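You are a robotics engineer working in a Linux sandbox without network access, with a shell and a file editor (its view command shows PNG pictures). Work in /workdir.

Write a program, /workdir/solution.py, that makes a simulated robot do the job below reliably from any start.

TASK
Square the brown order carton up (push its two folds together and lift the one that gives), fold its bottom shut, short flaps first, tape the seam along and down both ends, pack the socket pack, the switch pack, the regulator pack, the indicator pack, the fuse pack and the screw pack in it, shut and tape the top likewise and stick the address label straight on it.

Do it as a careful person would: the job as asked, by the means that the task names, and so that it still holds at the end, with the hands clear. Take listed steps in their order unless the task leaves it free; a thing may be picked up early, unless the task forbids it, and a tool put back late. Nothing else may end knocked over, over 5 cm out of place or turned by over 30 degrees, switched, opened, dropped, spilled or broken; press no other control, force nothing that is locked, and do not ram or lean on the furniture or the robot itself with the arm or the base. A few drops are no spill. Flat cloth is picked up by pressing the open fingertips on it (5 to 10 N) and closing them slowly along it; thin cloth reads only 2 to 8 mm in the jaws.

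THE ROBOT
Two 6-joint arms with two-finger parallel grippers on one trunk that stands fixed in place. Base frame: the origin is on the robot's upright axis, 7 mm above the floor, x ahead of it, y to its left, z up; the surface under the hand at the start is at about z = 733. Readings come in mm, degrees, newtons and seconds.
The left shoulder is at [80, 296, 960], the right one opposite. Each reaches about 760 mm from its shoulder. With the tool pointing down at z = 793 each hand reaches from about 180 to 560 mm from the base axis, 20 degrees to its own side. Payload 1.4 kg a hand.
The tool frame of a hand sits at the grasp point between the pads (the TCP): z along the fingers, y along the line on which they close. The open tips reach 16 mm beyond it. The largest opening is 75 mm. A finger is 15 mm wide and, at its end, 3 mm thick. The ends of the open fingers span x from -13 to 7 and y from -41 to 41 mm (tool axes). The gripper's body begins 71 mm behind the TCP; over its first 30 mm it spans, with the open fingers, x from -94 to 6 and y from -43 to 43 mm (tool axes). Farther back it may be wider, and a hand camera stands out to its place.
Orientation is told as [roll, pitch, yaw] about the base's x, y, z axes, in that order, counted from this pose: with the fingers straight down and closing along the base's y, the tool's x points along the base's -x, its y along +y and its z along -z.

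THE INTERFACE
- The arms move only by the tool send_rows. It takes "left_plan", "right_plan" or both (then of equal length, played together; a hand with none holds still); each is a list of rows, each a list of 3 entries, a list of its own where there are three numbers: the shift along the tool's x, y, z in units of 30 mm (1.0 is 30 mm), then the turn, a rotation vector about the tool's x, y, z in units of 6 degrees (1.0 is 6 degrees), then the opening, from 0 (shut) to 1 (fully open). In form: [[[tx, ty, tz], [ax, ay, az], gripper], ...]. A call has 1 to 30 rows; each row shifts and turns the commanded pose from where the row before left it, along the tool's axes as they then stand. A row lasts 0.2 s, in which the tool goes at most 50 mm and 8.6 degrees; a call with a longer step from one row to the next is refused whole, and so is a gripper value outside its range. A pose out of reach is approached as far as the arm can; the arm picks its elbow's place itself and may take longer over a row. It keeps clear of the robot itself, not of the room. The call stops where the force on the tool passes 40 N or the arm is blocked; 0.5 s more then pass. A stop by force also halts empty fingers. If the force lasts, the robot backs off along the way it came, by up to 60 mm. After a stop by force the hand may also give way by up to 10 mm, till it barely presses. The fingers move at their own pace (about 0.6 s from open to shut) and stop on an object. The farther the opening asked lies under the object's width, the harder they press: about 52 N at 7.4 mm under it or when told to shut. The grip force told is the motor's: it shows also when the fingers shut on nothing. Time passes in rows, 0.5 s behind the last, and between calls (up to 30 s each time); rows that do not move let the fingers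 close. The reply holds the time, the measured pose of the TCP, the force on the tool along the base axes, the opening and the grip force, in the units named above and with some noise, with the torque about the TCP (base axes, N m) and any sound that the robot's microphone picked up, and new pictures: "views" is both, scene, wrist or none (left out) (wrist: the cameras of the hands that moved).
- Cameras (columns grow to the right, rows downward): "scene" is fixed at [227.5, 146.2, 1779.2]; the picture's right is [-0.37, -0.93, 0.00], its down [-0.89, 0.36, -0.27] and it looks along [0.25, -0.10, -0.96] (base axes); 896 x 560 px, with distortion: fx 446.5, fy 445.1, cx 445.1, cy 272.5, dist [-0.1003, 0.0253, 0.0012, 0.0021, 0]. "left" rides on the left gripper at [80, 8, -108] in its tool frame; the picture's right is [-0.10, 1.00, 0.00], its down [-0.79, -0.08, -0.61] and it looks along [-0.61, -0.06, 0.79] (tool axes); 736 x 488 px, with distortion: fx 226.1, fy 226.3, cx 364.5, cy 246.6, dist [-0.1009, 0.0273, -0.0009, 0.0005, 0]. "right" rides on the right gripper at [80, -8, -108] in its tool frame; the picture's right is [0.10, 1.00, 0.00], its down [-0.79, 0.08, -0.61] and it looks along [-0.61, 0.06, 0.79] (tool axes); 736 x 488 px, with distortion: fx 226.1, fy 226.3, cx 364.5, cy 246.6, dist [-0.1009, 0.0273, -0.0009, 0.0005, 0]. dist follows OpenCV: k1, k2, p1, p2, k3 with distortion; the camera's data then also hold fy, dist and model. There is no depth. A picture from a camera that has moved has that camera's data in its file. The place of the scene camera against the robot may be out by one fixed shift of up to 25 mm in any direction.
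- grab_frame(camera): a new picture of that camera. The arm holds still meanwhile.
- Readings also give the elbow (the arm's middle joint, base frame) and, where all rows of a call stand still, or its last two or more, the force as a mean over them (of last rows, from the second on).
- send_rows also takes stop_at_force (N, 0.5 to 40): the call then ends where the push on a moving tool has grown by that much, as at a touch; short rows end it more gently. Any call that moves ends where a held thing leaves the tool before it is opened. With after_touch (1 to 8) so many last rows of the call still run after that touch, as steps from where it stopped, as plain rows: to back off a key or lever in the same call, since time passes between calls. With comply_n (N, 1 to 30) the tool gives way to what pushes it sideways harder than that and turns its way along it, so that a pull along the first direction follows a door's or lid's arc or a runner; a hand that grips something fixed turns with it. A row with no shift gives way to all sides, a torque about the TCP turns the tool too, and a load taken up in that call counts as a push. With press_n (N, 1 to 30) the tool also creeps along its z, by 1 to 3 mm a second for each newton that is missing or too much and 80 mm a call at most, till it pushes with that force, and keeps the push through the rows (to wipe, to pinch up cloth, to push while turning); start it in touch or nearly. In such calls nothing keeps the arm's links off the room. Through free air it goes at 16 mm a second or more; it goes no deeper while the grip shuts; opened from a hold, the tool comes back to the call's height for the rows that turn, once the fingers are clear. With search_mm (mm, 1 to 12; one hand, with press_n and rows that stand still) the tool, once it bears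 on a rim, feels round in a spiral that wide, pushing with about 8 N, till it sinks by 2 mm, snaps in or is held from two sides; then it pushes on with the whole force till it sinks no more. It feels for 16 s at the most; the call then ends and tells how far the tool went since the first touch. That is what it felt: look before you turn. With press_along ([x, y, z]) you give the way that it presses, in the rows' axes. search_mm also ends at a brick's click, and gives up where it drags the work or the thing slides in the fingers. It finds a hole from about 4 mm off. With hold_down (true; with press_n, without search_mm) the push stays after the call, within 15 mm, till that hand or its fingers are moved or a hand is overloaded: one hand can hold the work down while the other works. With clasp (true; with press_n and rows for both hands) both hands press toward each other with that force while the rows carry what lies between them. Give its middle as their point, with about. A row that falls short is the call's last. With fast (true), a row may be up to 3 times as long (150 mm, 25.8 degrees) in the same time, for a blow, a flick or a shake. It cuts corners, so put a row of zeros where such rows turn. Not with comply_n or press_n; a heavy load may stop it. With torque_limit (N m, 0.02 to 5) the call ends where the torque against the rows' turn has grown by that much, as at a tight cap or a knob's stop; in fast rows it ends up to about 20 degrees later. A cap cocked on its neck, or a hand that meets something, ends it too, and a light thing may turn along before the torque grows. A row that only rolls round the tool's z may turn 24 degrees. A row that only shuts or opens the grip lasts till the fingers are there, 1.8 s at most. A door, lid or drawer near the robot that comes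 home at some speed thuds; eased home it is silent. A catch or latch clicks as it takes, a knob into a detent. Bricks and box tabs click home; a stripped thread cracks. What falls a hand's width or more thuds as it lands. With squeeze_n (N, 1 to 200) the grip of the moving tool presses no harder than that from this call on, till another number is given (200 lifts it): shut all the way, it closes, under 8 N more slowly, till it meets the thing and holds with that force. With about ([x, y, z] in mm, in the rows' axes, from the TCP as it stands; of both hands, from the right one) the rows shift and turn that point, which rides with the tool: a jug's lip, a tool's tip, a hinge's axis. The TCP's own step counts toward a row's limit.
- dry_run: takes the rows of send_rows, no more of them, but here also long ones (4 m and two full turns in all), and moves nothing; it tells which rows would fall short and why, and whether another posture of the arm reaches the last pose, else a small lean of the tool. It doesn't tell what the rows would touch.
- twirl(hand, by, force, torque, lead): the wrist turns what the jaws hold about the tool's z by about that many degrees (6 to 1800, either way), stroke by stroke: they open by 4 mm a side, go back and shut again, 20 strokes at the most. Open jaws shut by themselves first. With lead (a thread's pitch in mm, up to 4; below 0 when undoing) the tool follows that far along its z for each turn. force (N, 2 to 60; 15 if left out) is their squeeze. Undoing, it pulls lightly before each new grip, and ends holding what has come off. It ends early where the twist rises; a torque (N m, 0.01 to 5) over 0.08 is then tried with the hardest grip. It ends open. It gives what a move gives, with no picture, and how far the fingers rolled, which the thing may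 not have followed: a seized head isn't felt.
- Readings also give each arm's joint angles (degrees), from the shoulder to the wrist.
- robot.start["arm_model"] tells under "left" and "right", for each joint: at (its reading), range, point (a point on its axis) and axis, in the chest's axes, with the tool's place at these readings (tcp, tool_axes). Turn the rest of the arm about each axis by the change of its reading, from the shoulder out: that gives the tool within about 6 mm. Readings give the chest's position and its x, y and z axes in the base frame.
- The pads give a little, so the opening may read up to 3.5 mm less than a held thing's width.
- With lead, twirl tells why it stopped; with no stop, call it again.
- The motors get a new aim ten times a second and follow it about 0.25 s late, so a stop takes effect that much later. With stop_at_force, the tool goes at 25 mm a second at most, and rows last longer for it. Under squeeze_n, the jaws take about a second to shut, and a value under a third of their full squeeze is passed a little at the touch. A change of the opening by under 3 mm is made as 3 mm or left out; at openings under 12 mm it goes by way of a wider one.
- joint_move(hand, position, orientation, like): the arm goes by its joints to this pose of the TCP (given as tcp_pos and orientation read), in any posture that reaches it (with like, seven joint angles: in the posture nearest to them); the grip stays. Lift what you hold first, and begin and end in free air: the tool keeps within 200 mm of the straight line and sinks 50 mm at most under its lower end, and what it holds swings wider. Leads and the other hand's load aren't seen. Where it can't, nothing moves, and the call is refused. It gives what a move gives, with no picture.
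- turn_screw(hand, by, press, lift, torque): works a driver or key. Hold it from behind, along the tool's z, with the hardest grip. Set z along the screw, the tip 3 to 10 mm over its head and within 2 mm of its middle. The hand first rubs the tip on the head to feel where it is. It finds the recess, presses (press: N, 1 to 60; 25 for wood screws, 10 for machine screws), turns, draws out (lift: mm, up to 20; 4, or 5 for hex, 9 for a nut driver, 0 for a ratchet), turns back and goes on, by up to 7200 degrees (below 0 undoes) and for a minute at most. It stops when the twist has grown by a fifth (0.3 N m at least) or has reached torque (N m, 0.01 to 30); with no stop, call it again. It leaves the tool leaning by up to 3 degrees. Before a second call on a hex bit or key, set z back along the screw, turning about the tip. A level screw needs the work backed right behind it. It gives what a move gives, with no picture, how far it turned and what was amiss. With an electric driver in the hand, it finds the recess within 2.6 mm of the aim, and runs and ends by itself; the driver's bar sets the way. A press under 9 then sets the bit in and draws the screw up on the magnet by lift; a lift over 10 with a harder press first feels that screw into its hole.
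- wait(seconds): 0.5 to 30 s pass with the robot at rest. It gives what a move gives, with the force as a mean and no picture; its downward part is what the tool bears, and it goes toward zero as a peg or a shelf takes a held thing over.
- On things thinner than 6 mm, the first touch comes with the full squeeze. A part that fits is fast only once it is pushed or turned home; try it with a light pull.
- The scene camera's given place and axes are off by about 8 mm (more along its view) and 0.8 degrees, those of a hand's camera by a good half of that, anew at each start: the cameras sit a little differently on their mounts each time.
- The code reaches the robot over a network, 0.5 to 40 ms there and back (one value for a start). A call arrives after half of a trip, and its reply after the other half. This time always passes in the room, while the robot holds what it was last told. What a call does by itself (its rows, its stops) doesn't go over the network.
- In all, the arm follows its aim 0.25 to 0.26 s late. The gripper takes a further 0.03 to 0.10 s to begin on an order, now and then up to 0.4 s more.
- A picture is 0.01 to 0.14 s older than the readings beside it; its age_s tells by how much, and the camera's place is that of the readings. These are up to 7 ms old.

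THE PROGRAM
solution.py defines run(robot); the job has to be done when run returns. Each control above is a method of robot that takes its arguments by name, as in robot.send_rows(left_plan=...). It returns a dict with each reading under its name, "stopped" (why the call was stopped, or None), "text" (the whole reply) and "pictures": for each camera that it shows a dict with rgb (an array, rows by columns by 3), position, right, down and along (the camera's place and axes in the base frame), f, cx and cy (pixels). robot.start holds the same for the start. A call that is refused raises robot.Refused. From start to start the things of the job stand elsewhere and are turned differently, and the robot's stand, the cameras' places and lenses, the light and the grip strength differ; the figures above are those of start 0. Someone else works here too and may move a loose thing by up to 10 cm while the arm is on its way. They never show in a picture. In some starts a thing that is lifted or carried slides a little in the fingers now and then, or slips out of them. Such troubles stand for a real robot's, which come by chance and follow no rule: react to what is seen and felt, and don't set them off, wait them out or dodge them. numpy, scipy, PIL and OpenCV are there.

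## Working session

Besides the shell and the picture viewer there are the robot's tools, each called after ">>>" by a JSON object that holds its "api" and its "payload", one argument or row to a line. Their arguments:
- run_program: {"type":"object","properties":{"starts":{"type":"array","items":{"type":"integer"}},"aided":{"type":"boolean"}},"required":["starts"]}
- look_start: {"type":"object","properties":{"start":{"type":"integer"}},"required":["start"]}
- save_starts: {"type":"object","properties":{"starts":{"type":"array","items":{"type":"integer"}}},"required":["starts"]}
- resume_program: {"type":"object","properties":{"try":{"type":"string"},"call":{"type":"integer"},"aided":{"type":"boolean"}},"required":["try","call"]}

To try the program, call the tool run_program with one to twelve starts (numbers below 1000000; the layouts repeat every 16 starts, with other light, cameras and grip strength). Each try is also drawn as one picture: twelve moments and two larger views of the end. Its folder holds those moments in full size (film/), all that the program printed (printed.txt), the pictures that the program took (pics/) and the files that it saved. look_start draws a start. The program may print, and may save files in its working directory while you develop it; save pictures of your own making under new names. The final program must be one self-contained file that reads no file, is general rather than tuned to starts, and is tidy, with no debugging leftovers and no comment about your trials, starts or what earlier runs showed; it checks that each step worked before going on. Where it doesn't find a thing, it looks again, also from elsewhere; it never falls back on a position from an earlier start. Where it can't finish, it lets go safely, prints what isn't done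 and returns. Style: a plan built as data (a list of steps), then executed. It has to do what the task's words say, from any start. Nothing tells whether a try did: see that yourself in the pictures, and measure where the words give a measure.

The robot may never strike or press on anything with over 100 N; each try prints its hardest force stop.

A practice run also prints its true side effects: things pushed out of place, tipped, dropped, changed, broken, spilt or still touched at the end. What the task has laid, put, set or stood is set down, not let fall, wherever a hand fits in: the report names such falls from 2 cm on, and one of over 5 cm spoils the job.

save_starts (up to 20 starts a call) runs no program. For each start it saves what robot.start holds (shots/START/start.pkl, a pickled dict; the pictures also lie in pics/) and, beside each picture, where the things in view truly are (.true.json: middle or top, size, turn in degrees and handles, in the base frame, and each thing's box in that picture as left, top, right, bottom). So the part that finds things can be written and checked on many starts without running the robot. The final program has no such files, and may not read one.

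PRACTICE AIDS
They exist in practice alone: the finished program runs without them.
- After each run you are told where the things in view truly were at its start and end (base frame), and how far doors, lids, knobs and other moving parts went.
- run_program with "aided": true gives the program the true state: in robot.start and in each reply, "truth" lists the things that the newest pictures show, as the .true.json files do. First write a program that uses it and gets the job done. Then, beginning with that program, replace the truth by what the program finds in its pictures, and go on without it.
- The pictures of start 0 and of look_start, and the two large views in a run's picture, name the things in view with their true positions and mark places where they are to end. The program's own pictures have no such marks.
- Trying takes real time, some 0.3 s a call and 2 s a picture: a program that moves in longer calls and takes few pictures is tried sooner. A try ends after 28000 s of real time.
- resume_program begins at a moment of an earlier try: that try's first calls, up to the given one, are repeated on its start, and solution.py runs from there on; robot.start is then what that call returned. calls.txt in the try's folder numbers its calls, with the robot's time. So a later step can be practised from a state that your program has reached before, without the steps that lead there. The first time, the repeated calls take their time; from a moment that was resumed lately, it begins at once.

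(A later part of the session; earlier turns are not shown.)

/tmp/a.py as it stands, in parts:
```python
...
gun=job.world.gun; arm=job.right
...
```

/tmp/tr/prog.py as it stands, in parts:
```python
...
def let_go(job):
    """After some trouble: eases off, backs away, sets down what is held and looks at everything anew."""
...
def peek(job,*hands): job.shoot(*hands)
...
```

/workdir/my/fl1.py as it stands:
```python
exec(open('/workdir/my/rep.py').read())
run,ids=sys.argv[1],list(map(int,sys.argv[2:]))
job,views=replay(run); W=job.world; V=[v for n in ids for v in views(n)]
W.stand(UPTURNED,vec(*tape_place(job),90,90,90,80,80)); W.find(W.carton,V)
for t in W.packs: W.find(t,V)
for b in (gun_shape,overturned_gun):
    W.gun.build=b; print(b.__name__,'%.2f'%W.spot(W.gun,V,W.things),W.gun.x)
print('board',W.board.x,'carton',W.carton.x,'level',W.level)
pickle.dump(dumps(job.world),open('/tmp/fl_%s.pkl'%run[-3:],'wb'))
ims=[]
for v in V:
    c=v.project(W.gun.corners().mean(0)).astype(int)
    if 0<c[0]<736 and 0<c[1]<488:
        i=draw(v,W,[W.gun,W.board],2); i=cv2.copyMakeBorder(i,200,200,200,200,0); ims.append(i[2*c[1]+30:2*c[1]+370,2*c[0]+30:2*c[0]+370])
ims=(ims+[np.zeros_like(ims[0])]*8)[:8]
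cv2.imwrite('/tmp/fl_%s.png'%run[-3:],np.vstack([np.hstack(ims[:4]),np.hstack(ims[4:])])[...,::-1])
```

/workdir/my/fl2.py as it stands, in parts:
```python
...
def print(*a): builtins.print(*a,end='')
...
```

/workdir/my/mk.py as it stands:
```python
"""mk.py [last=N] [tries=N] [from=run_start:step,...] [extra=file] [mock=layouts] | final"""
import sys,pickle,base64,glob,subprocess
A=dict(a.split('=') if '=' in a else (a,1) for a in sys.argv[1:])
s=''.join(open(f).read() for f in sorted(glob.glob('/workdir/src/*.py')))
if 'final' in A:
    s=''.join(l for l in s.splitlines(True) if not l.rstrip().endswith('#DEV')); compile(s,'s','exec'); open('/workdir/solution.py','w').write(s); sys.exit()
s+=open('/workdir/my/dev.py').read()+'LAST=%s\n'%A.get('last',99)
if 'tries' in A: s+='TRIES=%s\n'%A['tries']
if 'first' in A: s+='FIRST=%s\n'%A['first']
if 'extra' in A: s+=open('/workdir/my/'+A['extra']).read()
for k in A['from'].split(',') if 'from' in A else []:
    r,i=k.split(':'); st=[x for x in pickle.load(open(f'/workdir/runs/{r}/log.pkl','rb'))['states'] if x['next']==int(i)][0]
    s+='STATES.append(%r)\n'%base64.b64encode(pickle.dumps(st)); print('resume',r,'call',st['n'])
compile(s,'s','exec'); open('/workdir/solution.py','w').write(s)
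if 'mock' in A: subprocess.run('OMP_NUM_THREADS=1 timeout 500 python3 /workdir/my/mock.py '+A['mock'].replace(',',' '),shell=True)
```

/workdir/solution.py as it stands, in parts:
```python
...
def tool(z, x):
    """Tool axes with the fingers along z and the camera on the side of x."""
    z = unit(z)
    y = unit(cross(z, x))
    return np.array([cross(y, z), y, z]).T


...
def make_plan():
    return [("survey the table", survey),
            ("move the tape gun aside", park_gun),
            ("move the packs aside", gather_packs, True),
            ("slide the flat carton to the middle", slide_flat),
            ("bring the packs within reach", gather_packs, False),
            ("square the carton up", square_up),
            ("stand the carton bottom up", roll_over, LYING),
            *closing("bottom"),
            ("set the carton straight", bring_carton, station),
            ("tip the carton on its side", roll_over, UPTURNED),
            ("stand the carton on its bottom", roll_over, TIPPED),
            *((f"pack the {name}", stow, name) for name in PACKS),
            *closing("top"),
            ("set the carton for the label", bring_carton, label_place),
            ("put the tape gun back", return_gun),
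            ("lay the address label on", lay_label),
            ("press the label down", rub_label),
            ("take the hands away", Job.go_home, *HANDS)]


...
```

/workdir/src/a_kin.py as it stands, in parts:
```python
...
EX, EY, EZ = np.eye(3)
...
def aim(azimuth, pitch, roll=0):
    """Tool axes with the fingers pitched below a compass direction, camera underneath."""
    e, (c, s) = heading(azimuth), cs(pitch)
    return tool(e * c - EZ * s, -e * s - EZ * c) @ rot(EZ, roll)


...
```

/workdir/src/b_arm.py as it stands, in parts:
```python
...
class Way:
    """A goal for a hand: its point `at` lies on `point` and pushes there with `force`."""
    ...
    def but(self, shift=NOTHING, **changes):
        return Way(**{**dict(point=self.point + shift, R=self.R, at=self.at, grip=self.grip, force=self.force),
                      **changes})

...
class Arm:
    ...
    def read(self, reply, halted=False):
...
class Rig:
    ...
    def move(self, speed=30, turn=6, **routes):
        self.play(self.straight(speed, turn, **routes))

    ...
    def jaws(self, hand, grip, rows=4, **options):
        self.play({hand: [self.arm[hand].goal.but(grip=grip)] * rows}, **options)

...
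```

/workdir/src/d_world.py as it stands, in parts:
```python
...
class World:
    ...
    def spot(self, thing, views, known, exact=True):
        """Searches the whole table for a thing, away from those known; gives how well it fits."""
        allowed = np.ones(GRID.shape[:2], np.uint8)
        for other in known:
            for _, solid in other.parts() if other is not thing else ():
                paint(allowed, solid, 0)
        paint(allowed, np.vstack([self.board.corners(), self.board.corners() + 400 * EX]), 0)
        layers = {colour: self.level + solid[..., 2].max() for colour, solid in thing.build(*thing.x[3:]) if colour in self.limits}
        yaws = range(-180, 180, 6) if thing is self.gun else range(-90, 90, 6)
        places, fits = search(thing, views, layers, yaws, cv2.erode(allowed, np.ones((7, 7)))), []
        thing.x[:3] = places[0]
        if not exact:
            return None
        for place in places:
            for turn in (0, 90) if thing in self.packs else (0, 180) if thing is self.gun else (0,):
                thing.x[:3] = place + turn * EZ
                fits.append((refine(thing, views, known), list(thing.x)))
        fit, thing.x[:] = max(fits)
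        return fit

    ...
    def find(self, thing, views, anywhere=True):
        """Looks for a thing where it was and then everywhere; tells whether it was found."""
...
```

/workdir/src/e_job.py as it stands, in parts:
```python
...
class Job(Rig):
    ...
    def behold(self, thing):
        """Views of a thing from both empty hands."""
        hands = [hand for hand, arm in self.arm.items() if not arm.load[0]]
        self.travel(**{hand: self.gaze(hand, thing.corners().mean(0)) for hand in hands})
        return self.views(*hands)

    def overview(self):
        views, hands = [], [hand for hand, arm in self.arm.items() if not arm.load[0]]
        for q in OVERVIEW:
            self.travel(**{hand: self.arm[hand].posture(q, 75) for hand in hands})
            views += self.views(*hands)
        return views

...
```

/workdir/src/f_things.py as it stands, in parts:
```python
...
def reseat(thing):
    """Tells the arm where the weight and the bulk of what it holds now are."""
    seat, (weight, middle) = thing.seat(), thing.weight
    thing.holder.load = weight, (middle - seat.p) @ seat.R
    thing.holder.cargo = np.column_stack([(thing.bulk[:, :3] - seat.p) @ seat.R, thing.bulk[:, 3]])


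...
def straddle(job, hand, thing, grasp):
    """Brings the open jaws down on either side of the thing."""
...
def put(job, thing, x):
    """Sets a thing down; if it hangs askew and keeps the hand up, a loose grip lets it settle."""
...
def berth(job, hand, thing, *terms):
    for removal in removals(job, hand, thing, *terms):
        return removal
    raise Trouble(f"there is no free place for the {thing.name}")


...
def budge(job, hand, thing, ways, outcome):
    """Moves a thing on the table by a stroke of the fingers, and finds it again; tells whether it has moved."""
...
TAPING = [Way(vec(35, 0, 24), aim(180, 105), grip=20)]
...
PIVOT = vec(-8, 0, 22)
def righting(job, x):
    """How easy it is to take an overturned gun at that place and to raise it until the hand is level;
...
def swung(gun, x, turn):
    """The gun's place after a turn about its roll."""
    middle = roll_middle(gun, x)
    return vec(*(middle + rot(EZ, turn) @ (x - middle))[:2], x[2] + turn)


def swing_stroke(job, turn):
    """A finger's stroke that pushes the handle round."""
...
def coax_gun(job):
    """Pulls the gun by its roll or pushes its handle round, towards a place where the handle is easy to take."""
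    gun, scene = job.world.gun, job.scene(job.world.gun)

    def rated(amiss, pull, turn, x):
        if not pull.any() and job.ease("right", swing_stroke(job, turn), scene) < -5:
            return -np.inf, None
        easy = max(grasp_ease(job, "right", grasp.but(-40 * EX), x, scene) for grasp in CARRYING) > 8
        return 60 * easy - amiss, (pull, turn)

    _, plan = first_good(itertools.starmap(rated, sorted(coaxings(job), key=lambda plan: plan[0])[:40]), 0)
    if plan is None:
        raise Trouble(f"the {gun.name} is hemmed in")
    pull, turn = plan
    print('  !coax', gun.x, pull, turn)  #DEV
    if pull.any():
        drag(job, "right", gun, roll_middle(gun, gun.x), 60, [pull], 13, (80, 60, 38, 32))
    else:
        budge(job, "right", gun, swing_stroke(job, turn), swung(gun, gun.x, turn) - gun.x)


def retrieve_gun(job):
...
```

```bash
cd /workdir && cp my/old/final126.py solution.py; for s in 297 300 294 289 288 296 298; do echo "-- $s"; sed -n '/== 1 /,$p' runs/129_start$s/out.txt | grep -vE "see (socket|switch|regul|indic|fuse|screw|carton)|== 1 |== end" | sed 's/  */ /g; s/(right hand): the held thing left the tool.*/LEFT/; s/move the tape gun aside/aside/' | cut -c1-110 | tr '\n' '|'; echo; done
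```

```text
-- 297
29 park [166 -797 -6]|34 took tape gun miss [2 0 -0] width 21.8 held err [-1 1 -2]|35 >> ['the right forearm leant on something, up to 32 N', 'stopped in row 21 (right hand): the arm was blocke|35 aside: stopped in row 21 (right hand): the arm was blocked (forearm on something outside); the commanded po|36 >> ['the right forearm leant on something, up to 6 N']|37 >> ['the right forearm leant on something, up to 12 N', 'stopped in row 2 (right hand): the arm was blocked|37 aside: stopped in row 2 (right hand): the arm was blocked; the commanded pose is now the measured one|37 FAILED|
-- 300
29 park [580 -300 288]|34 took tape gun miss [0 -1 -0] width 21.8 held err [-0 2 -1]|36 down [4 138 49] held err [12 1 -14]|37 !settled [19 46 19] 37.1 held err [14 -16 -9]|37 aside: the tape gun does not come down|39 >> ['stopped in row 2 LEFT|39 aside: stopped in row 2 LEFT|39 FAILED|
-- 294
29 park [580 -300 288]|34 took tape gun miss [-3 1 -2] width 21.9 held err [-5 1 -3]|36 down [2 1 3] held err [-3 1 -1]|45 took tape gun miss [-2 2 -0] width 21.9 held err [-5 2 -0]|47 drop at 14 28 [640 -170 959] [3 -77 -63]|60 see tape [638 -121 -103] d [-2 49 -15] 0.74 |60 see label [11 -872 -82] d [0 0 0] 0.00 err [-432 -428 -84] |60 LIES gun_shape [638 -121 -103] None|61 park [359 -711 42]|61 !leaning [0 26 -97]|66 took tape gun miss [-1 0 4] width 21.9 held err [-2 1 -2]|68 retrieve: the right hand is held up|68 !limit right [-41 59 44 94 72 -75] [383 -572 850]|69 !limit right [-41 59 44 94 72 -75] [383 -572 850]|71 retrieve: the robot refused a move: it found no way there; nothing moved|71 RESULT False gun_shape [0 0 0]|71 !limit right [-38 55 47 91 74 -69] [390 -562 868]|
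-- 289
29 park [580 -300 288]|34 took tape gun miss [0 1 -0] width 21.8 held err [-1 1 0]|36 down [21 60 20] held err [8 -1 -13]|37 !settled [23 55 19] 23.2 held err [14 -2 -12]|37 aside: the tape gun does not come down|43 down [25 -7 18] held err [13 2 22]|44 !settled [25 -7 18] 22.4 held err [13 2 22]|55 see tape [402 -378 1] d [-13 0 -0] 0.70 err [1 1 1] |55 see label [40 -840 -90] d [-5 5 0] 0.00 err [-564 -324 -82] |55 park [580 -300 288]|60 took tape gun miss [1 1 1] width 21.8 held err [0 1 3]|62 down [23 66 4] held err [6 0 -2]|62 aside: the tape gun does not come down|62 FAILED|
-- 288
29 park [580 -300 288]|34 took tape gun miss [-1 -1 -1] width 21.8 held err [-3 1 -2]|36 down [0 -1 6] held err [-5 1 5]|40 see tape [586 -307 -71] d [6 -7 1] 0.25 err [5 -2 2] |44 see tape [581 -300 -72] d [-2 8 -0] 0.39 err [-1 6 0] |47 took tape gun miss [1 1 2] width 21.8 held err [-12 2 3]|49 drop at 22 28 [622 -111 1065] [7 -39 -92]|50 >> ['heard: thud']|62 see tape [664 -4 -125] d [42 107 -45] 0.56 |62 see label [25 -868 -81] d [0 0 0] 0.00 err [-368 -367 -78] |62 LIES gun_shape [664 -4 -125] None|63 !coax [664 -4 -125] [-31 -116 0] 45|70 see tape [644 -126 53] d [9 -9 177] 0.52 err [-2 -9 -0] |70 park [580 -300 288]|70 !leaning [57 -21 -79]|72 see tape [629 -129 53] d [-15 -2 -1] 0.22 err [-18 -12 -1] |74 see tape [644 -120 -125] d [-0 7 -179] 0.68 err [-2 -3 1] |74 retrieve: the tape gun lies elsewhere now|86 see label [25 -868 -81] d [0 0 0] 0.00 err [-368 -367 -78] |86 !coax [646 -120 -126] [-31 -116 0] 45|93 see tape [629 -236 -126] d [13 -0 -1] 0.50 err [1 -0 2] |93 !coax [629 -236 -126] [-21 -77 0] 90|100 see tape [660 -321 -143] d [53 -7 -18] 0.36 err [1 -1 1] |100 !coax [660 -321 -143] [-40 0 0] 120|106 see tape [634 -323 -146] d [14 -2 -2] 0.50 err [0 -3 1] |106 !coax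 [634 -323 -146] [-20 -35 0] 120|108 see tape [633 -320 -144] d [-1 3 1] 0.31 err [-0 0 2] |112 see tape [643 -327 -149] d [30 28 -5] 0.36 err [3 2 1] |112 !coax [643 -327 -149] [-35 -20 0] 120|114 see tape [637 -327 -147] d [-6 -0 2] 0.32 err [-3 2 4] |118 see tape [414 -445 1] d [-188 -98 148] 0.18 err [-226 -116 -29] |120 see tape [635 -331 -150] d [32 17 -3] 0.66 err [-5 -1 1] |120 !coax [635 -331 -150] [-28 -28 0] 120|126 see tape [626 -319 -141] d [19 34 5] 0.26 err [-13 11 10] |128 see tape [637 -331 -150] d [30 22 -4] 0.65 err [-2 -1 1] |128 retrieve: the tape gun cannot be taken up|128 RESULT False gun_shape [637 -331 -150]|
-- 296
29 park [580 -300 288]|34 took tape gun miss [-3 -1 -2] width 21.8 held err [-4 3 -3]|36 down [1 -1 3] held err [-2 1 -1]|45 took tape gun miss [-0 -1 1] width 21.8 held err [-4 2 1]|47 drop at 18 28 [639 -139 1023] [5 -60 -80]|60 see tape [647 -46 -116] d [8 94 -31] 0.62 |60 see label [40 -840 -90] d [-1 3 3] 0.00 err [-327 -399 -90] |60 LIES gun_shape [647 -46 -116] None|61 !coax [647 -46 -116] [-60 -104 0] 105|68 !coax [591 -148 -116] [0 0 0] 105|75 see tape [384 -262 -25] d [-41 10 -13] 0.58 err [1 4 0] |75 park [580 -300 288]|80 took tape gun miss [-1 -1 -1] width 21.8 held err [-4 3 -1]|82 down [2 -0 3] held err [-1 1 -0]|86 RESULT True gun_shape [581 -300 -72]|
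-- 298
29 park [580 -300 288]|34 took tape gun miss [0 0 2] width 21.8 held err [2 1 0]|36 down [18 8 16] held err [8 -0 8]|37 !settled [16 6 14] 22.4 held err [9 -1 14]|41 see tape [605 -358 -66] d [8 -63 4] 0.22 err [31 -62 -5] |43 see tape [576 -299 -60] d [-21 -5 9] 0.62 err [2 -3 1] |43 !limit right [6 61 53 64 103 -119] [589 -323 829]|44 !limit right [6 61 53 64 103 -119] [589 -323 829]|45 see tape [574 -298 -61] d [-2 2 -1] 0.31 err [0 -1 -0] |48 took tape gun miss [-2 2 -1] width 21.8 held err [-5 -1 -0]|50 drop at 16 30 [631 -164 961] [10 -76 -65]|63 see tape [635 -108 -99] d [4 56 -17] 0.58 |63 see label [4 -861 -83] d [0 0 0] 0.00 err [-523 -398 -48] |63 LIES gun_shape [635 -108 -99] None|64 park [550 -378 255]|64 !leaning [0 26 -97]|66 see tape [641 -107 -102] d [6 1 -3] 0.32 err [7 -3 -2] |67 !landed [7 1 10]|70 see tape [641 -108 -101] d [0 -1 1] 0.35 err [7 -4 -1] |73 took tape gun miss [1 2 7] width 22.0 held err [-4 4 5]|75 down [-15 33 12] held err [-2 0 -3]|76 !settled [-12 30 6] 23.9 held err [-3 4 -4]|80 see tape [544 -364 65] d [8 -19 170] 0.40 err [-2 -9 -2] |80 RESULT True gun_shape [544 -364 65]|
```

```bash
cd /workdir && python3 - <<'E'
def sub(p,*pairs):
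    s=open(p).read()
    for a,b in pairs:
        assert s.count(a)==1,(p,a,s.count(a)); s=s.replace(a,b)
    open(p,'w').write(s)
sub('src/d_world.py',('if colour in self.limits}','if colour in views[0].mask}'),
('''        for place in places:
            for turn in (0, 90) if thing in self.packs else (0, 180) if thing is self.gun else (0,):
''','''        turns = (0, 90) if thing in self.packs else (0, 180) if thing.build is overturned_gun and len(views) > 2 else (0,)
        for place in places:
            for turn in turns:
'''))
sub('src/f_things.py',('[pull], 13, (80, 60, 38, 32))','[pull], 13, (38, 32, 45, 60, 80))'),
('''        budge(job, "right", gun, swing_stroke(job, turn), swung(gun, gun.x, turn) - gun.x)
''','''        budge(job, "right", gun, swing_stroke(job, turn), swung(gun, gun.x, turn) - gun.x)
    job.find(gun, job.behold(gun) + job.overview())
'''))
E
cat > my/x_drop.py <<'E'
# practice: lay the gun on its other side, then retrieve it
def overturn(job):
    W=job.world; gun=W.gun; arm=job.right; e,(grasp,ways)=righting(job,gun.x); print('ease',round(e),100*grasp.R[:,2])
    straddle(job,'right',gun,grasp.but(4*EZ)); job.jaws('right',0,8,squeeze_n=14); print('w',arm.width,SPY.last['right_finger_force'])
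    job.move(10,3,right=[w.but(force=4.5*EZ) for w in ways]); job.jaws('right',0,6,squeeze_n=200); peek(job,'right'); print('w',arm.width,SPY.last['right_finger_force'])
    gun.build,gun.holder,gun.source,gun.x=overturned_gun,arm,gun.x,np.zeros(3); gun.grasp=Way(PIVOT,aim(180,108),grip=20); reseat(gun)
    _,x=berth(job,'right',gun,[gun.grasp],TAPING,(72,84,96,264,276,288),30); put(job,gun,x)
_plan=make_plan
def look(job):
    let_go(job); gun=job.world.gun; print('LIES',gun.build.__name__,gun.x)
make_plan=lambda:[_plan()[0],('overturn',overturn),('look',look),('retrieve',park_gun)]
E
python3 my/mk.py last=3 tries=2 extra=x_drop.py; export OMP_NUM_THREADS=1; sed -i "s/^print('board',W.board.x/print('feeder',W.feeder.x,'board',W.board.x/" my/fl1.py; timeout 300 python3 my/fl1.py 126_start273 441 443 445 447 2>&1 | grep -v "   see"
```

```text
gun_shape 0.24 [600 -214 -46]
overturned_gun 0.48 [610 -206 -30]
feeder [602 -518 -8] board [754 -33 0] carton [456 -10 57 90 90 90 80 80] level 747.9595385872374
```

>>> {"api": "run_program", "payload": {
  "starts": [289,291,298,300],
  "aided": true
}}

```text
start 289: the program ran to its end; ended at 161 s after 58 calls; force stops 0; side effects: none; picture: runs/130_start289/film.png
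truly, at the start (base frame, mm): brown order carton middle [482.0, 87.0, 745.0], turned -107.0 degrees; socket pack middle [334.0, 183.0, 765.0], turned -130.0 degrees; brown order carton inside top [437.0, 101.0, 822.0], turned -107.0 degrees; switch pack middle [494.0, 296.0, 765.0], turned -165.0 degrees; regulator pack middle [672.0, 69.0, 764.0], turned 118.0 degrees; indicator pack middle [610.0, 266.0, 757.0], turned -176.0 degrees; fuse pack middle [698.0, 334.0, 759.0], turned 173.0 degrees; screw pack middle [688.0, -26.0, 758.0], turned -125.0 degrees; address label middle [605.0, -518.0, 818.0], turned -98.0 degrees; brown order carton back bottom flap middle [350.0, -29.0, 754.0], turned to 0.0 degrees (shut 90.0, open 0.0); brown order carton right bottom flap middle [344.0, -64.0, 747.0], turned to -0.0 degrees (shut 90.0, open 0.0); brown order carton back wall middle [438.0, -56.0, 754.0], turned to 178.0 degrees (shut 90.0, open 0.0); brown order carton front bottom flap middle [394.0, 114.0, 745.0], turned to 0.0 degrees (shut 90.0, open 0.0); brown order carton back top flap middle [525.0, -83.0, 754.0], turned to 0.0 degrees (shut 90.0, open 0.0); brown order carton left bottom flap middle [408.0, 146.0, 751.0], turned to 0.0 degrees (shut 90.0, open 0.0); brown order carton left wall middle [492.0, 121.0, 751.0], turned to 2.0 degrees (shut 90.0, open 0.0)
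truly, at the end (base frame, mm): brown order carton middle [482.0, 87.0, 745.0], turned -107.0 degrees; socket pack middle [334.0, 183.0, 765.0], turned -130.0 degrees; brown order carton inside top [437.0, 101.0, 822.0], turned -107.0 degrees; switch pack middle [494.0, 296.0, 765.0], turned -165.0 degrees; regulator pack middle [672.0, 69.0, 764.0], turned 118.0 degrees; indicator pack middle [610.0, 266.0, 757.0], turned -176.0 degrees; fuse pack middle [698.0, 334.0, 759.0], turned 173.0 degrees; screw pack middle [688.0, -26.0, 758.0], turned -125.0 degrees; address label middle [632.0, -501.0, 818.0], turned -113.0 degrees; red tape gun middle [564.0, -363.0, 792.0], turned -117.0 degrees; label feeder middle [656.0, -512.0, 781.0], turned -113.0 degrees; brown order carton back top flap middle [525.0, -83.0, 754.0], turned to 0.0 degrees (shut 90.0, open 0.0)
truly, parts that move: brown order carton back bottom flap turns from 90 (shut) to 0 (open) degrees: 0 at the start, 0 to 0 on the way, 0 at the end; brown order carton right bottom flap turns from 90 (shut) to 0 (open) degrees: -0 at the start, -0 to -0 on the way, -0 at the end; brown order carton back wall turns from 90 (shut) to 0 (open) degrees: 178 at the start, 178 to 178 on the way, 178 at the end; brown order carton front bottom flap turns from 90 (shut) to 0 (open) degrees: 0 at the start, 0 to 0 on the way, 0 at the end; brown order carton back top flap turns from 90 (shut) to 0 (open) degrees: 0 at the start, 0 to 0 on the way, 0 at the end; brown order carton left bottom flap turns from 90 (shut) to 0 (open) degrees: 0 at the start, 0 to 0 on the way, 0 at the end; brown order carton left wall turns from 90 (shut) to 0 (open) degrees: 2 at the start, 2 to 2 on the way, 2 at the end; brown order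 carton right wall turns from 90 (shut) to 0 (open) degrees: 2 at the start, 2 to 2 on the way, 2 at the end

start 291: the program ran to its end; ended at 224 s after 104 calls; force stops 0; side effects: none; picture: runs/130_start291/film.png
truly, at the start (base frame, mm): socket pack middle [319.0, 279.0, 762.0], turned 144.0 degrees; brown order carton inside top [369.0, 22.0, 818.0], turned -114.0 degrees; switch pack middle [273.0, 141.0, 762.0], turned 161.0 degrees; regulator pack middle [410.0, 268.0, 761.0], turned -109.0 degrees; indicator pack middle [453.0, 406.0, 754.0], turned -92.0 degrees; fuse pack middle [268.0, 378.0, 756.0], turned 94.0 degrees; screw pack middle [555.0, 176.0, 755.0], turned -34.0 degrees; address label middle [388.0, -479.0, 815.0], turned -94.0 degrees; brown order carton back bottom flap middle [268.0, -97.0, 751.0], turned to 0.0 degrees (shut 90.0, open 0.0); brown order carton back wall middle [351.0, -134.0, 751.0], turned to 178.0 degrees (shut 90.0, open 0.0); brown order carton left bottom flap middle [346.0, 70.0, 748.0], turned to 0.0 degrees (shut 90.0, open 0.0); brown order carton front bottom flap middle [329.0, 40.0, 742.0], turned to 0.0 degrees (shut 90.0, open 0.0); brown order carton back top flap middle [435.0, -171.0, 751.0], turned to 0.0 degrees (shut 90.0, open 0.0); brown order carton left wall middle [426.0, 35.0, 748.0], turned to 2.0 degrees (shut 90.0, open 0.0); brown order carton front top flap middle [496.0, -34.0, 742.0], turned to 0.0 degrees (shut 90.0, open 0.0); brown order carton left top flap middle [506.0, 0.0, 748.0], turned to 0.0 degrees (shut 90.0, open 0.0)
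truly, at the end (base frame, mm): socket pack middle [319.0, 279.0, 762.0], turned 144.0 degrees; brown order carton inside top [369.0, 22.0, 818.0], turned -114.0 degrees; switch pack middle [273.0, 141.0, 762.0], turned 161.0 degrees; regulator pack middle [410.0, 268.0, 761.0], turned -109.0 degrees; indicator pack middle [453.0, 406.0, 754.0], turned -92.0 degrees; fuse pack middle [268.0, 378.0, 756.0], turned 94.0 degrees; screw pack middle [555.0, 176.0, 755.0], turned -34.0 degrees; address label middle [388.0, -479.0, 815.0], turned -94.0 degrees; red tape gun middle [630.0, -388.0, 769.0], turned -71.0 degrees; brown order carton back top flap middle [435.0, -171.0, 751.0], turned to 0.0 degrees (shut 90.0, open 0.0); label feeder middle [413.0, -481.0, 777.0], turned -94.0 degrees; brown order carton back wall middle [351.0, -134.0, 751.0], turned to 178.0 degrees (shut 90.0, open 0.0); brown order carton front top flap middle [496.0, -34.0, 742.0], turned to 0.0 degrees (shut 90.0, open 0.0); brown order carton left top flap middle [506.0, 0.0, 748.0], turned to 0.0 degrees (shut 90.0, open 0.0); carton leaflet middle [774.0, -32.0, 872.0], turned -89.0 degrees; brown order carton left wall middle [426.0, 35.0, 748.0], turned to 2.0 degrees (shut 90.0, open 0.0)
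truly, parts that move: brown order carton back bottom flap turns from 90 (shut) to 0 (open) degrees: 0 at the start, 0 to 0 on the way, 0 at the end; brown order carton back wall turns from 90 (shut) to 0 (open) degrees: 178 at the start, 178 to 178 on the way, 178 at the end; brown order carton left bottom flap turns from 90 (shut) to 0 (open) degrees: 0 at the start, 0 to 0 on the way, 0 at the end; brown order carton front bottom flap turns from 90 (shut) to 0 (open) degrees: 0 at the start, 0 to 0 on the way, 0 at the end; brown order carton back top flap turns from 90 (shut) to 0 (open) degrees: 0 at the start, 0 to 0 on the way, 0 at the end; brown order carton left wall turns from 90 (shut) to 0 (open) degrees: 2 at the start, 2 to 2 on the way, 2 at the end; brown order carton front top flap turns from 90 (shut) to 0 (open) degrees: 0 at the start, 0 to 0 on the way, 0 at the end; brown order carton left top flap turns from 90 (shut) to 0 (open) degrees: 0 at the start, 0 to 0 on the way, 0 at the end

start 298: the program ran to its end; ended at 243 s after 102 calls; force stops 0; side effects: none; picture: runs/130_start298/film.png
truly, at the start (base frame, mm): brown order carton middle [489.0, 69.0, 736.0], turned -88.0 degrees; socket pack middle [602.0, 272.0, 756.0], turned 158.0 degrees; brown order carton inside top [442.0, 67.0, 813.0], turned -88.0 degrees; switch pack middle [410.0, 289.0, 756.0], turned -162.0 degrees; regulator pack middle [705.0, 265.0, 755.0], turned -99.0 degrees; indicator pack middle [496.0, 355.0, 748.0], turned 168.0 degrees; fuse pack middle [696.0, 123.0, 750.0], turned -18.0 degrees; screw pack middle [704.0, 338.0, 749.0], turned 59.0 degrees; address label middle [525.0, -463.0, 810.0], turned -125.0 degrees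; brown order carton back bottom flap middle [404.0, -84.0, 745.0], turned to 0.0 degrees (shut 90.0, open 0.0); brown order carton front bottom flap middle [397.0, 65.0, 736.0], turned to 0.0 degrees (shut 90.0, open 0.0); brown order carton left bottom flap middle [400.0, 101.0, 743.0], turned to 0.0 degrees (shut 90.0, open 0.0); brown order carton back wall middle [495.0, -81.0, 745.0], turned to 178.0 degrees (shut 90.0, open 0.0); brown order carton left wall middle [487.0, 104.0, 743.0], turned to 2.0 degrees (shut 90.0, open 0.0); brown order carton back top flap middle [586.0, -77.0, 745.0], turned to 0.0 degrees (shut 90.0, open 0.0); brown order carton left top flap middle [575.0, 108.0, 743.0], turned to 0.0 degrees (shut 90.0, open 0.0)
truly, at the end (base frame, mm): brown order carton middle [489.0, 69.0, 736.0], turned -88.0 degrees; socket pack middle [602.0, 272.0, 756.0], turned 158.0 degrees; switch pack middle [410.0, 289.0, 756.0], turned -162.0 degrees; regulator pack middle [705.0, 265.0, 755.0], turned -99.0 degrees; indicator pack middle [496.0, 355.0, 748.0], turned 168.0 degrees; fuse pack middle [696.0, 123.0, 750.0], turned -18.0 degrees; screw pack middle [704.0, 338.0, 749.0], turned 59.0 degrees; address label middle [525.0, -463.0, 810.0], turned -125.0 degrees; red tape gun middle [379.0, -491.0, 763.0], turned -122.0 degrees; label feeder middle [547.0, -478.0, 772.0], turned -125.0 degrees; brown order carton back bottom flap middle [404.0, -84.0, 745.0], turned to 0.0 degrees (shut 90.0, open 0.0); brown order carton back wall middle [495.0, -81.0, 745.0], turned to 178.0 degrees (shut 90.0, open 0.0); brown order carton back top flap middle [586.0, -77.0, 745.0], turned to 0.0 degrees (shut 90.0, open 0.0)
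truly, parts that move: brown order carton back bottom flap turns from 90 (shut) to 0 (open) degrees: 0 at the start, 0 to 0 on the way, 0 at the end; brown order carton front bottom flap turns from 90 (shut) to 0 (open) degrees: 0 at the start, 0 to 0 on the way, 0 at the end; brown order carton left bottom flap turns from 90 (shut) to 0 (open) degrees: 0 at the start, 0 to 0 on the way, 0 at the end; brown order carton back wall turns from 90 (shut) to 0 (open) degrees: 178 at the start, 178 to 178 on the way, 178 at the end; brown order carton left wall turns from 90 (shut) to 0 (open) degrees: 2 at the start, 2 to 2 on the way, 2 at the end; brown order carton back top flap turns from 90 (shut) to 0 (open) degrees: 0 at the start, 0 to 0 on the way, 0 at the end; brown order carton left top flap turns from 90 (shut) to 0 (open) degrees: 0 at the start, 0 to 0 on the way, 0 at the end; brown order carton front top flap turns from 90 (shut) to 0 (open) degrees: 0 at the start, 0 to 0 on the way, 0 at the end

start 300: the program ran to its end; ended at 215 s after 87 calls; force stops 0; side effects: none; picture: runs/130_start300/film.png
truly, at the start (base frame, mm): brown order carton middle [356.0, 48.0, 746.0], turned -82.0 degrees; socket pack middle [352.0, 236.0, 766.0], turned 82.0 degrees; brown order carton inside top [310.0, 42.0, 823.0], turned -82.0 degrees; switch pack middle [344.0, 477.0, 766.0], turned -52.0 degrees; regulator pack middle [481.0, 269.0, 765.0], turned -144.0 degrees; indicator pack middle [505.0, 408.0, 758.0], turned 131.0 degrees; fuse pack middle [632.0, 131.0, 760.0], turned -121.0 degrees; screw pack middle [595.0, 283.0, 759.0], turned 53.0 degrees; address label middle [628.0, -434.0, 819.0], turned -87.0 degrees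; brown order carton back bottom flap middle [286.0, -113.0, 755.0], turned to 0.0 degrees (shut 90.0, open 0.0); brown order carton front bottom flap middle [266.0, 35.0, 746.0], turned to 0.0 degrees (shut 90.0, open 0.0); brown order carton back wall middle [377.0, -100.0, 755.0], turned to 178.0 degrees (shut 90.0, open 0.0); brown order carton left bottom flap middle [265.0, 71.0, 753.0], turned to 0.0 degrees (shut 90.0, open 0.0); brown order carton left wall middle [352.0, 83.0, 753.0], turned to 2.0 degrees (shut 90.0, open 0.0); brown order carton back top flap middle [467.0, -88.0, 755.0], turned to 0.0 degrees (shut 90.0, open 0.0); brown order carton front top flap middle [447.0, 61.0, 746.0], turned to 0.0 degrees (shut 90.0, open 0.0)
truly, at the end (base frame, mm): brown order carton middle [356.0, 48.0, 746.0], turned -82.0 degrees; socket pack middle [352.0, 236.0, 766.0], turned 82.0 degrees; brown order carton inside top [310.0, 42.0, 823.0], turned -82.0 degrees; switch pack middle [344.0, 477.0, 766.0], turned -52.0 degrees; regulator pack middle [481.0, 269.0, 765.0], turned -144.0 degrees; indicator pack middle [505.0, 408.0, 758.0], turned 131.0 degrees; fuse pack middle [632.0, 131.0, 760.0], turned -121.0 degrees; screw pack middle [595.0, 283.0, 759.0], turned 53.0 degrees; address label middle [628.0, -434.0, 819.0], turned -87.0 degrees; red tape gun middle [504.0, -518.0, 773.0], turned -98.0 degrees; label feeder middle [654.0, -433.0, 782.0], turned -87.0 degrees; brown order carton right wall middle [382.0, -135.0, 749.0], turned to 2.0 degrees (shut 90.0, open 0.0); brown order carton back top flap middle [467.0, -88.0, 755.0], turned to 0.0 degrees (shut 90.0, open 0.0); brown order carton back wall middle [377.0, -100.0, 755.0], turned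 to 178.0 degrees (shut 90.0, open 0.0); brown order carton right bottom flap middle [295.0, -147.0, 749.0], turned to -0.0 degrees (shut 90.0, open 0.0); brown order carton back bottom flap middle [286.0, -113.0, 755.0], turned to 0.0 degrees (shut 90.0, open 0.0)
truly, parts that move: brown order carton back bottom flap turns from 90 (shut) to 0 (open) degrees: 0 at the start, 0 to 0 on the way, 0 at the end; brown order carton front bottom flap turns from 90 (shut) to 0 (open) degrees: 0 at the start, 0 to 0 on the way, 0 at the end; brown order carton back wall turns from 90 (shut) to 0 (open) degrees: 178 at the start, 178 to 178 on the way, 178 at the end; brown order carton left bottom flap turns from 90 (shut) to 0 (open) degrees: 0 at the start, 0 to 0 on the way, 0 at the end; brown order carton left wall turns from 90 (shut) to 0 (open) degrees: 2 at the start, 2 to 2 on the way, 2 at the end; brown order carton back top flap turns from 90 (shut) to 0 (open) degrees: 0 at the start, 0 to 0 on the way, 0 at the end; brown order carton front top flap turns from 90 (shut) to 0 (open) degrees: 0 at the start, 0 to 0 on the way, 0 at the end; brown order carton left top flap turns from 90 (shut) to 0 (open) degrees: 0 at the start, 0 to 0 on the way, 0 at the end
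```

```bash
cd /workdir && cp my/old/final126.py solution.py; cat > my/so.sh <<'E'
for d in /workdir/runs/$1_start*; do echo "-- ${d##*start}"; sed -n "/== ${2:-1} /,\$p" $d/out.txt | grep -vE "see (socket|switch|regul|indic|fuse|screw|carton)|== end" | sed 's/  */ /g; s/(right hand): the held thing left the tool.*/LEFT/; s/ t[0-9]* real.*//; s/took tape gun miss/took/' | cut -c1-110 | tr '\n' '|'; echo; done
E
bash my/so.sh $(ls runs | tail -1 | cut -c1-3)
```

```text
-- 289
29 == 1 overturn|29 ease 15 [21 0 -98]|33 w 21.8 16.0|37 w 21.8 53.9|40 >> ['stopped in row 2 LEFT|40 overturn: stopped in row 2 LEFT|52 see tape [558 -389 -112] d [42 12 -5] 0.54 err [30 -17 1] |52 ease -5 [0 0 -100]|54 see tape [570 -392 -114] d [12 -3 -2] 0.50 err [35 -19 -1] |56 w 21.8 15.9|56 !limit right [7 72 -101 151 154 158] [561 -381 1044]|58 >> ['stopped in row 19 LEFT|58 overturn: stopped in row 19 LEFT|58 FAILED|
-- 291
29 == 1 overturn|29 ease 15 [21 0 -98]|33 w 21.9 15.6|37 w 21.9 53.4|50 down [18 -21 38] held err [11 37 45]|51 !settled [15 -18 29] 21.9 held err [9 37 38]|54 == 2 look|66 LIES overturned_gun [586 -309 -80]|66 == 3 retrieve|66 !coax [586 -309 -80] [0 0 0] 45|68 see tape [587 -307 -79] d [1 2 0] 0.59 err [36 6 2] |72 see tape [496 -344 -31] d [2 0 4] 0.42 err [23 31 0] |82 see tape [493 -344 -31] d [-1 2 1] 0.57 err [20 31 -0] |88 !swung 0.24 [-4 -0 40] 101.10565115892935 21.9 held err [9 1 29]|99 down [15 -15 34] held err [8 1 27]|100 !settled [13 -12 24] 22.2 held err [7 2 21]|104 see tape [585 -303 -70] d [-10 12 2] 0.41 err [3 0 1] |
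-- 298
29 == 1 overturn|29 ease 15 [21 0 -98]|33 w 22.0 13.3|37 w 21.8 54.5|42 down [0 -19 25] held err [8 35 35]|43 !settled [0 -19 24] 22.0 held err [7 35 33]|46 == 2 look|58 LIES overturned_gun [415 -388 -105]|58 == 3 retrieve|58 !coax [415 -388 -105] [20 -35 0] 30|60 see tape [413 -385 -103] d [-3 3 2] 0.53 err [29 -11 2] |64 see tape [439 -419 -103] d [6 1 -0] 0.47 err [41 -11 -3] |72 !coax [433 -418 -101] [0 0 0] 30|74 see tape [431 -414 -100] d [-2 3 1] 0.32 err [33 -6 0] |79 see tape [362 -411 -64] d [-2 -5 5] 0.53 err [33 11 1] |89 see tape [362 -405 -65] d [0 4 1] 0.47 err [32 16 0] |95 !swung 0.29 [-2 -0 39] 110.63583432559228 21.8 held err [0 1 6]|98 down [-6 -2 7] held err [-2 -0 6]|
-- 300
29 == 1 overturn|29 ease 15 [21 0 -98]|33 w 22.1 12.1|37 w 21.8 50.2|40 down [2 -12 22] held err [6 37 27]|41 !settled [2 -12 22] 22.1 held err [6 37 27]|44 == 2 look|56 LIES overturned_gun [517 -378 -102]|56 == 3 retrieve|56 !coax [517 -378 -102] [0 0 0] 60|58 see tape [519 -373 -103] d [2 5 -1] 0.40 err [36 -5 -0] |63 see tape [391 -391 -38] d [3 -3 5] 0.57 err [24 26 1] |71 see tape [393 -391 -40] d [1 -0 -2] 0.60 err [25 26 -1] |73 see tape [391 -390 -39] d [-1 2 1] 0.56 err [24 28 -0] |79 !swung 0.33 [-5 -0 32] 113.14514731945297 21.8 held err [2 1 7]|82 down [-2 -9 13] held err [1 2 16]|83 !settled [-2 -9 13] 22.1 held err [1 3 16]|
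```

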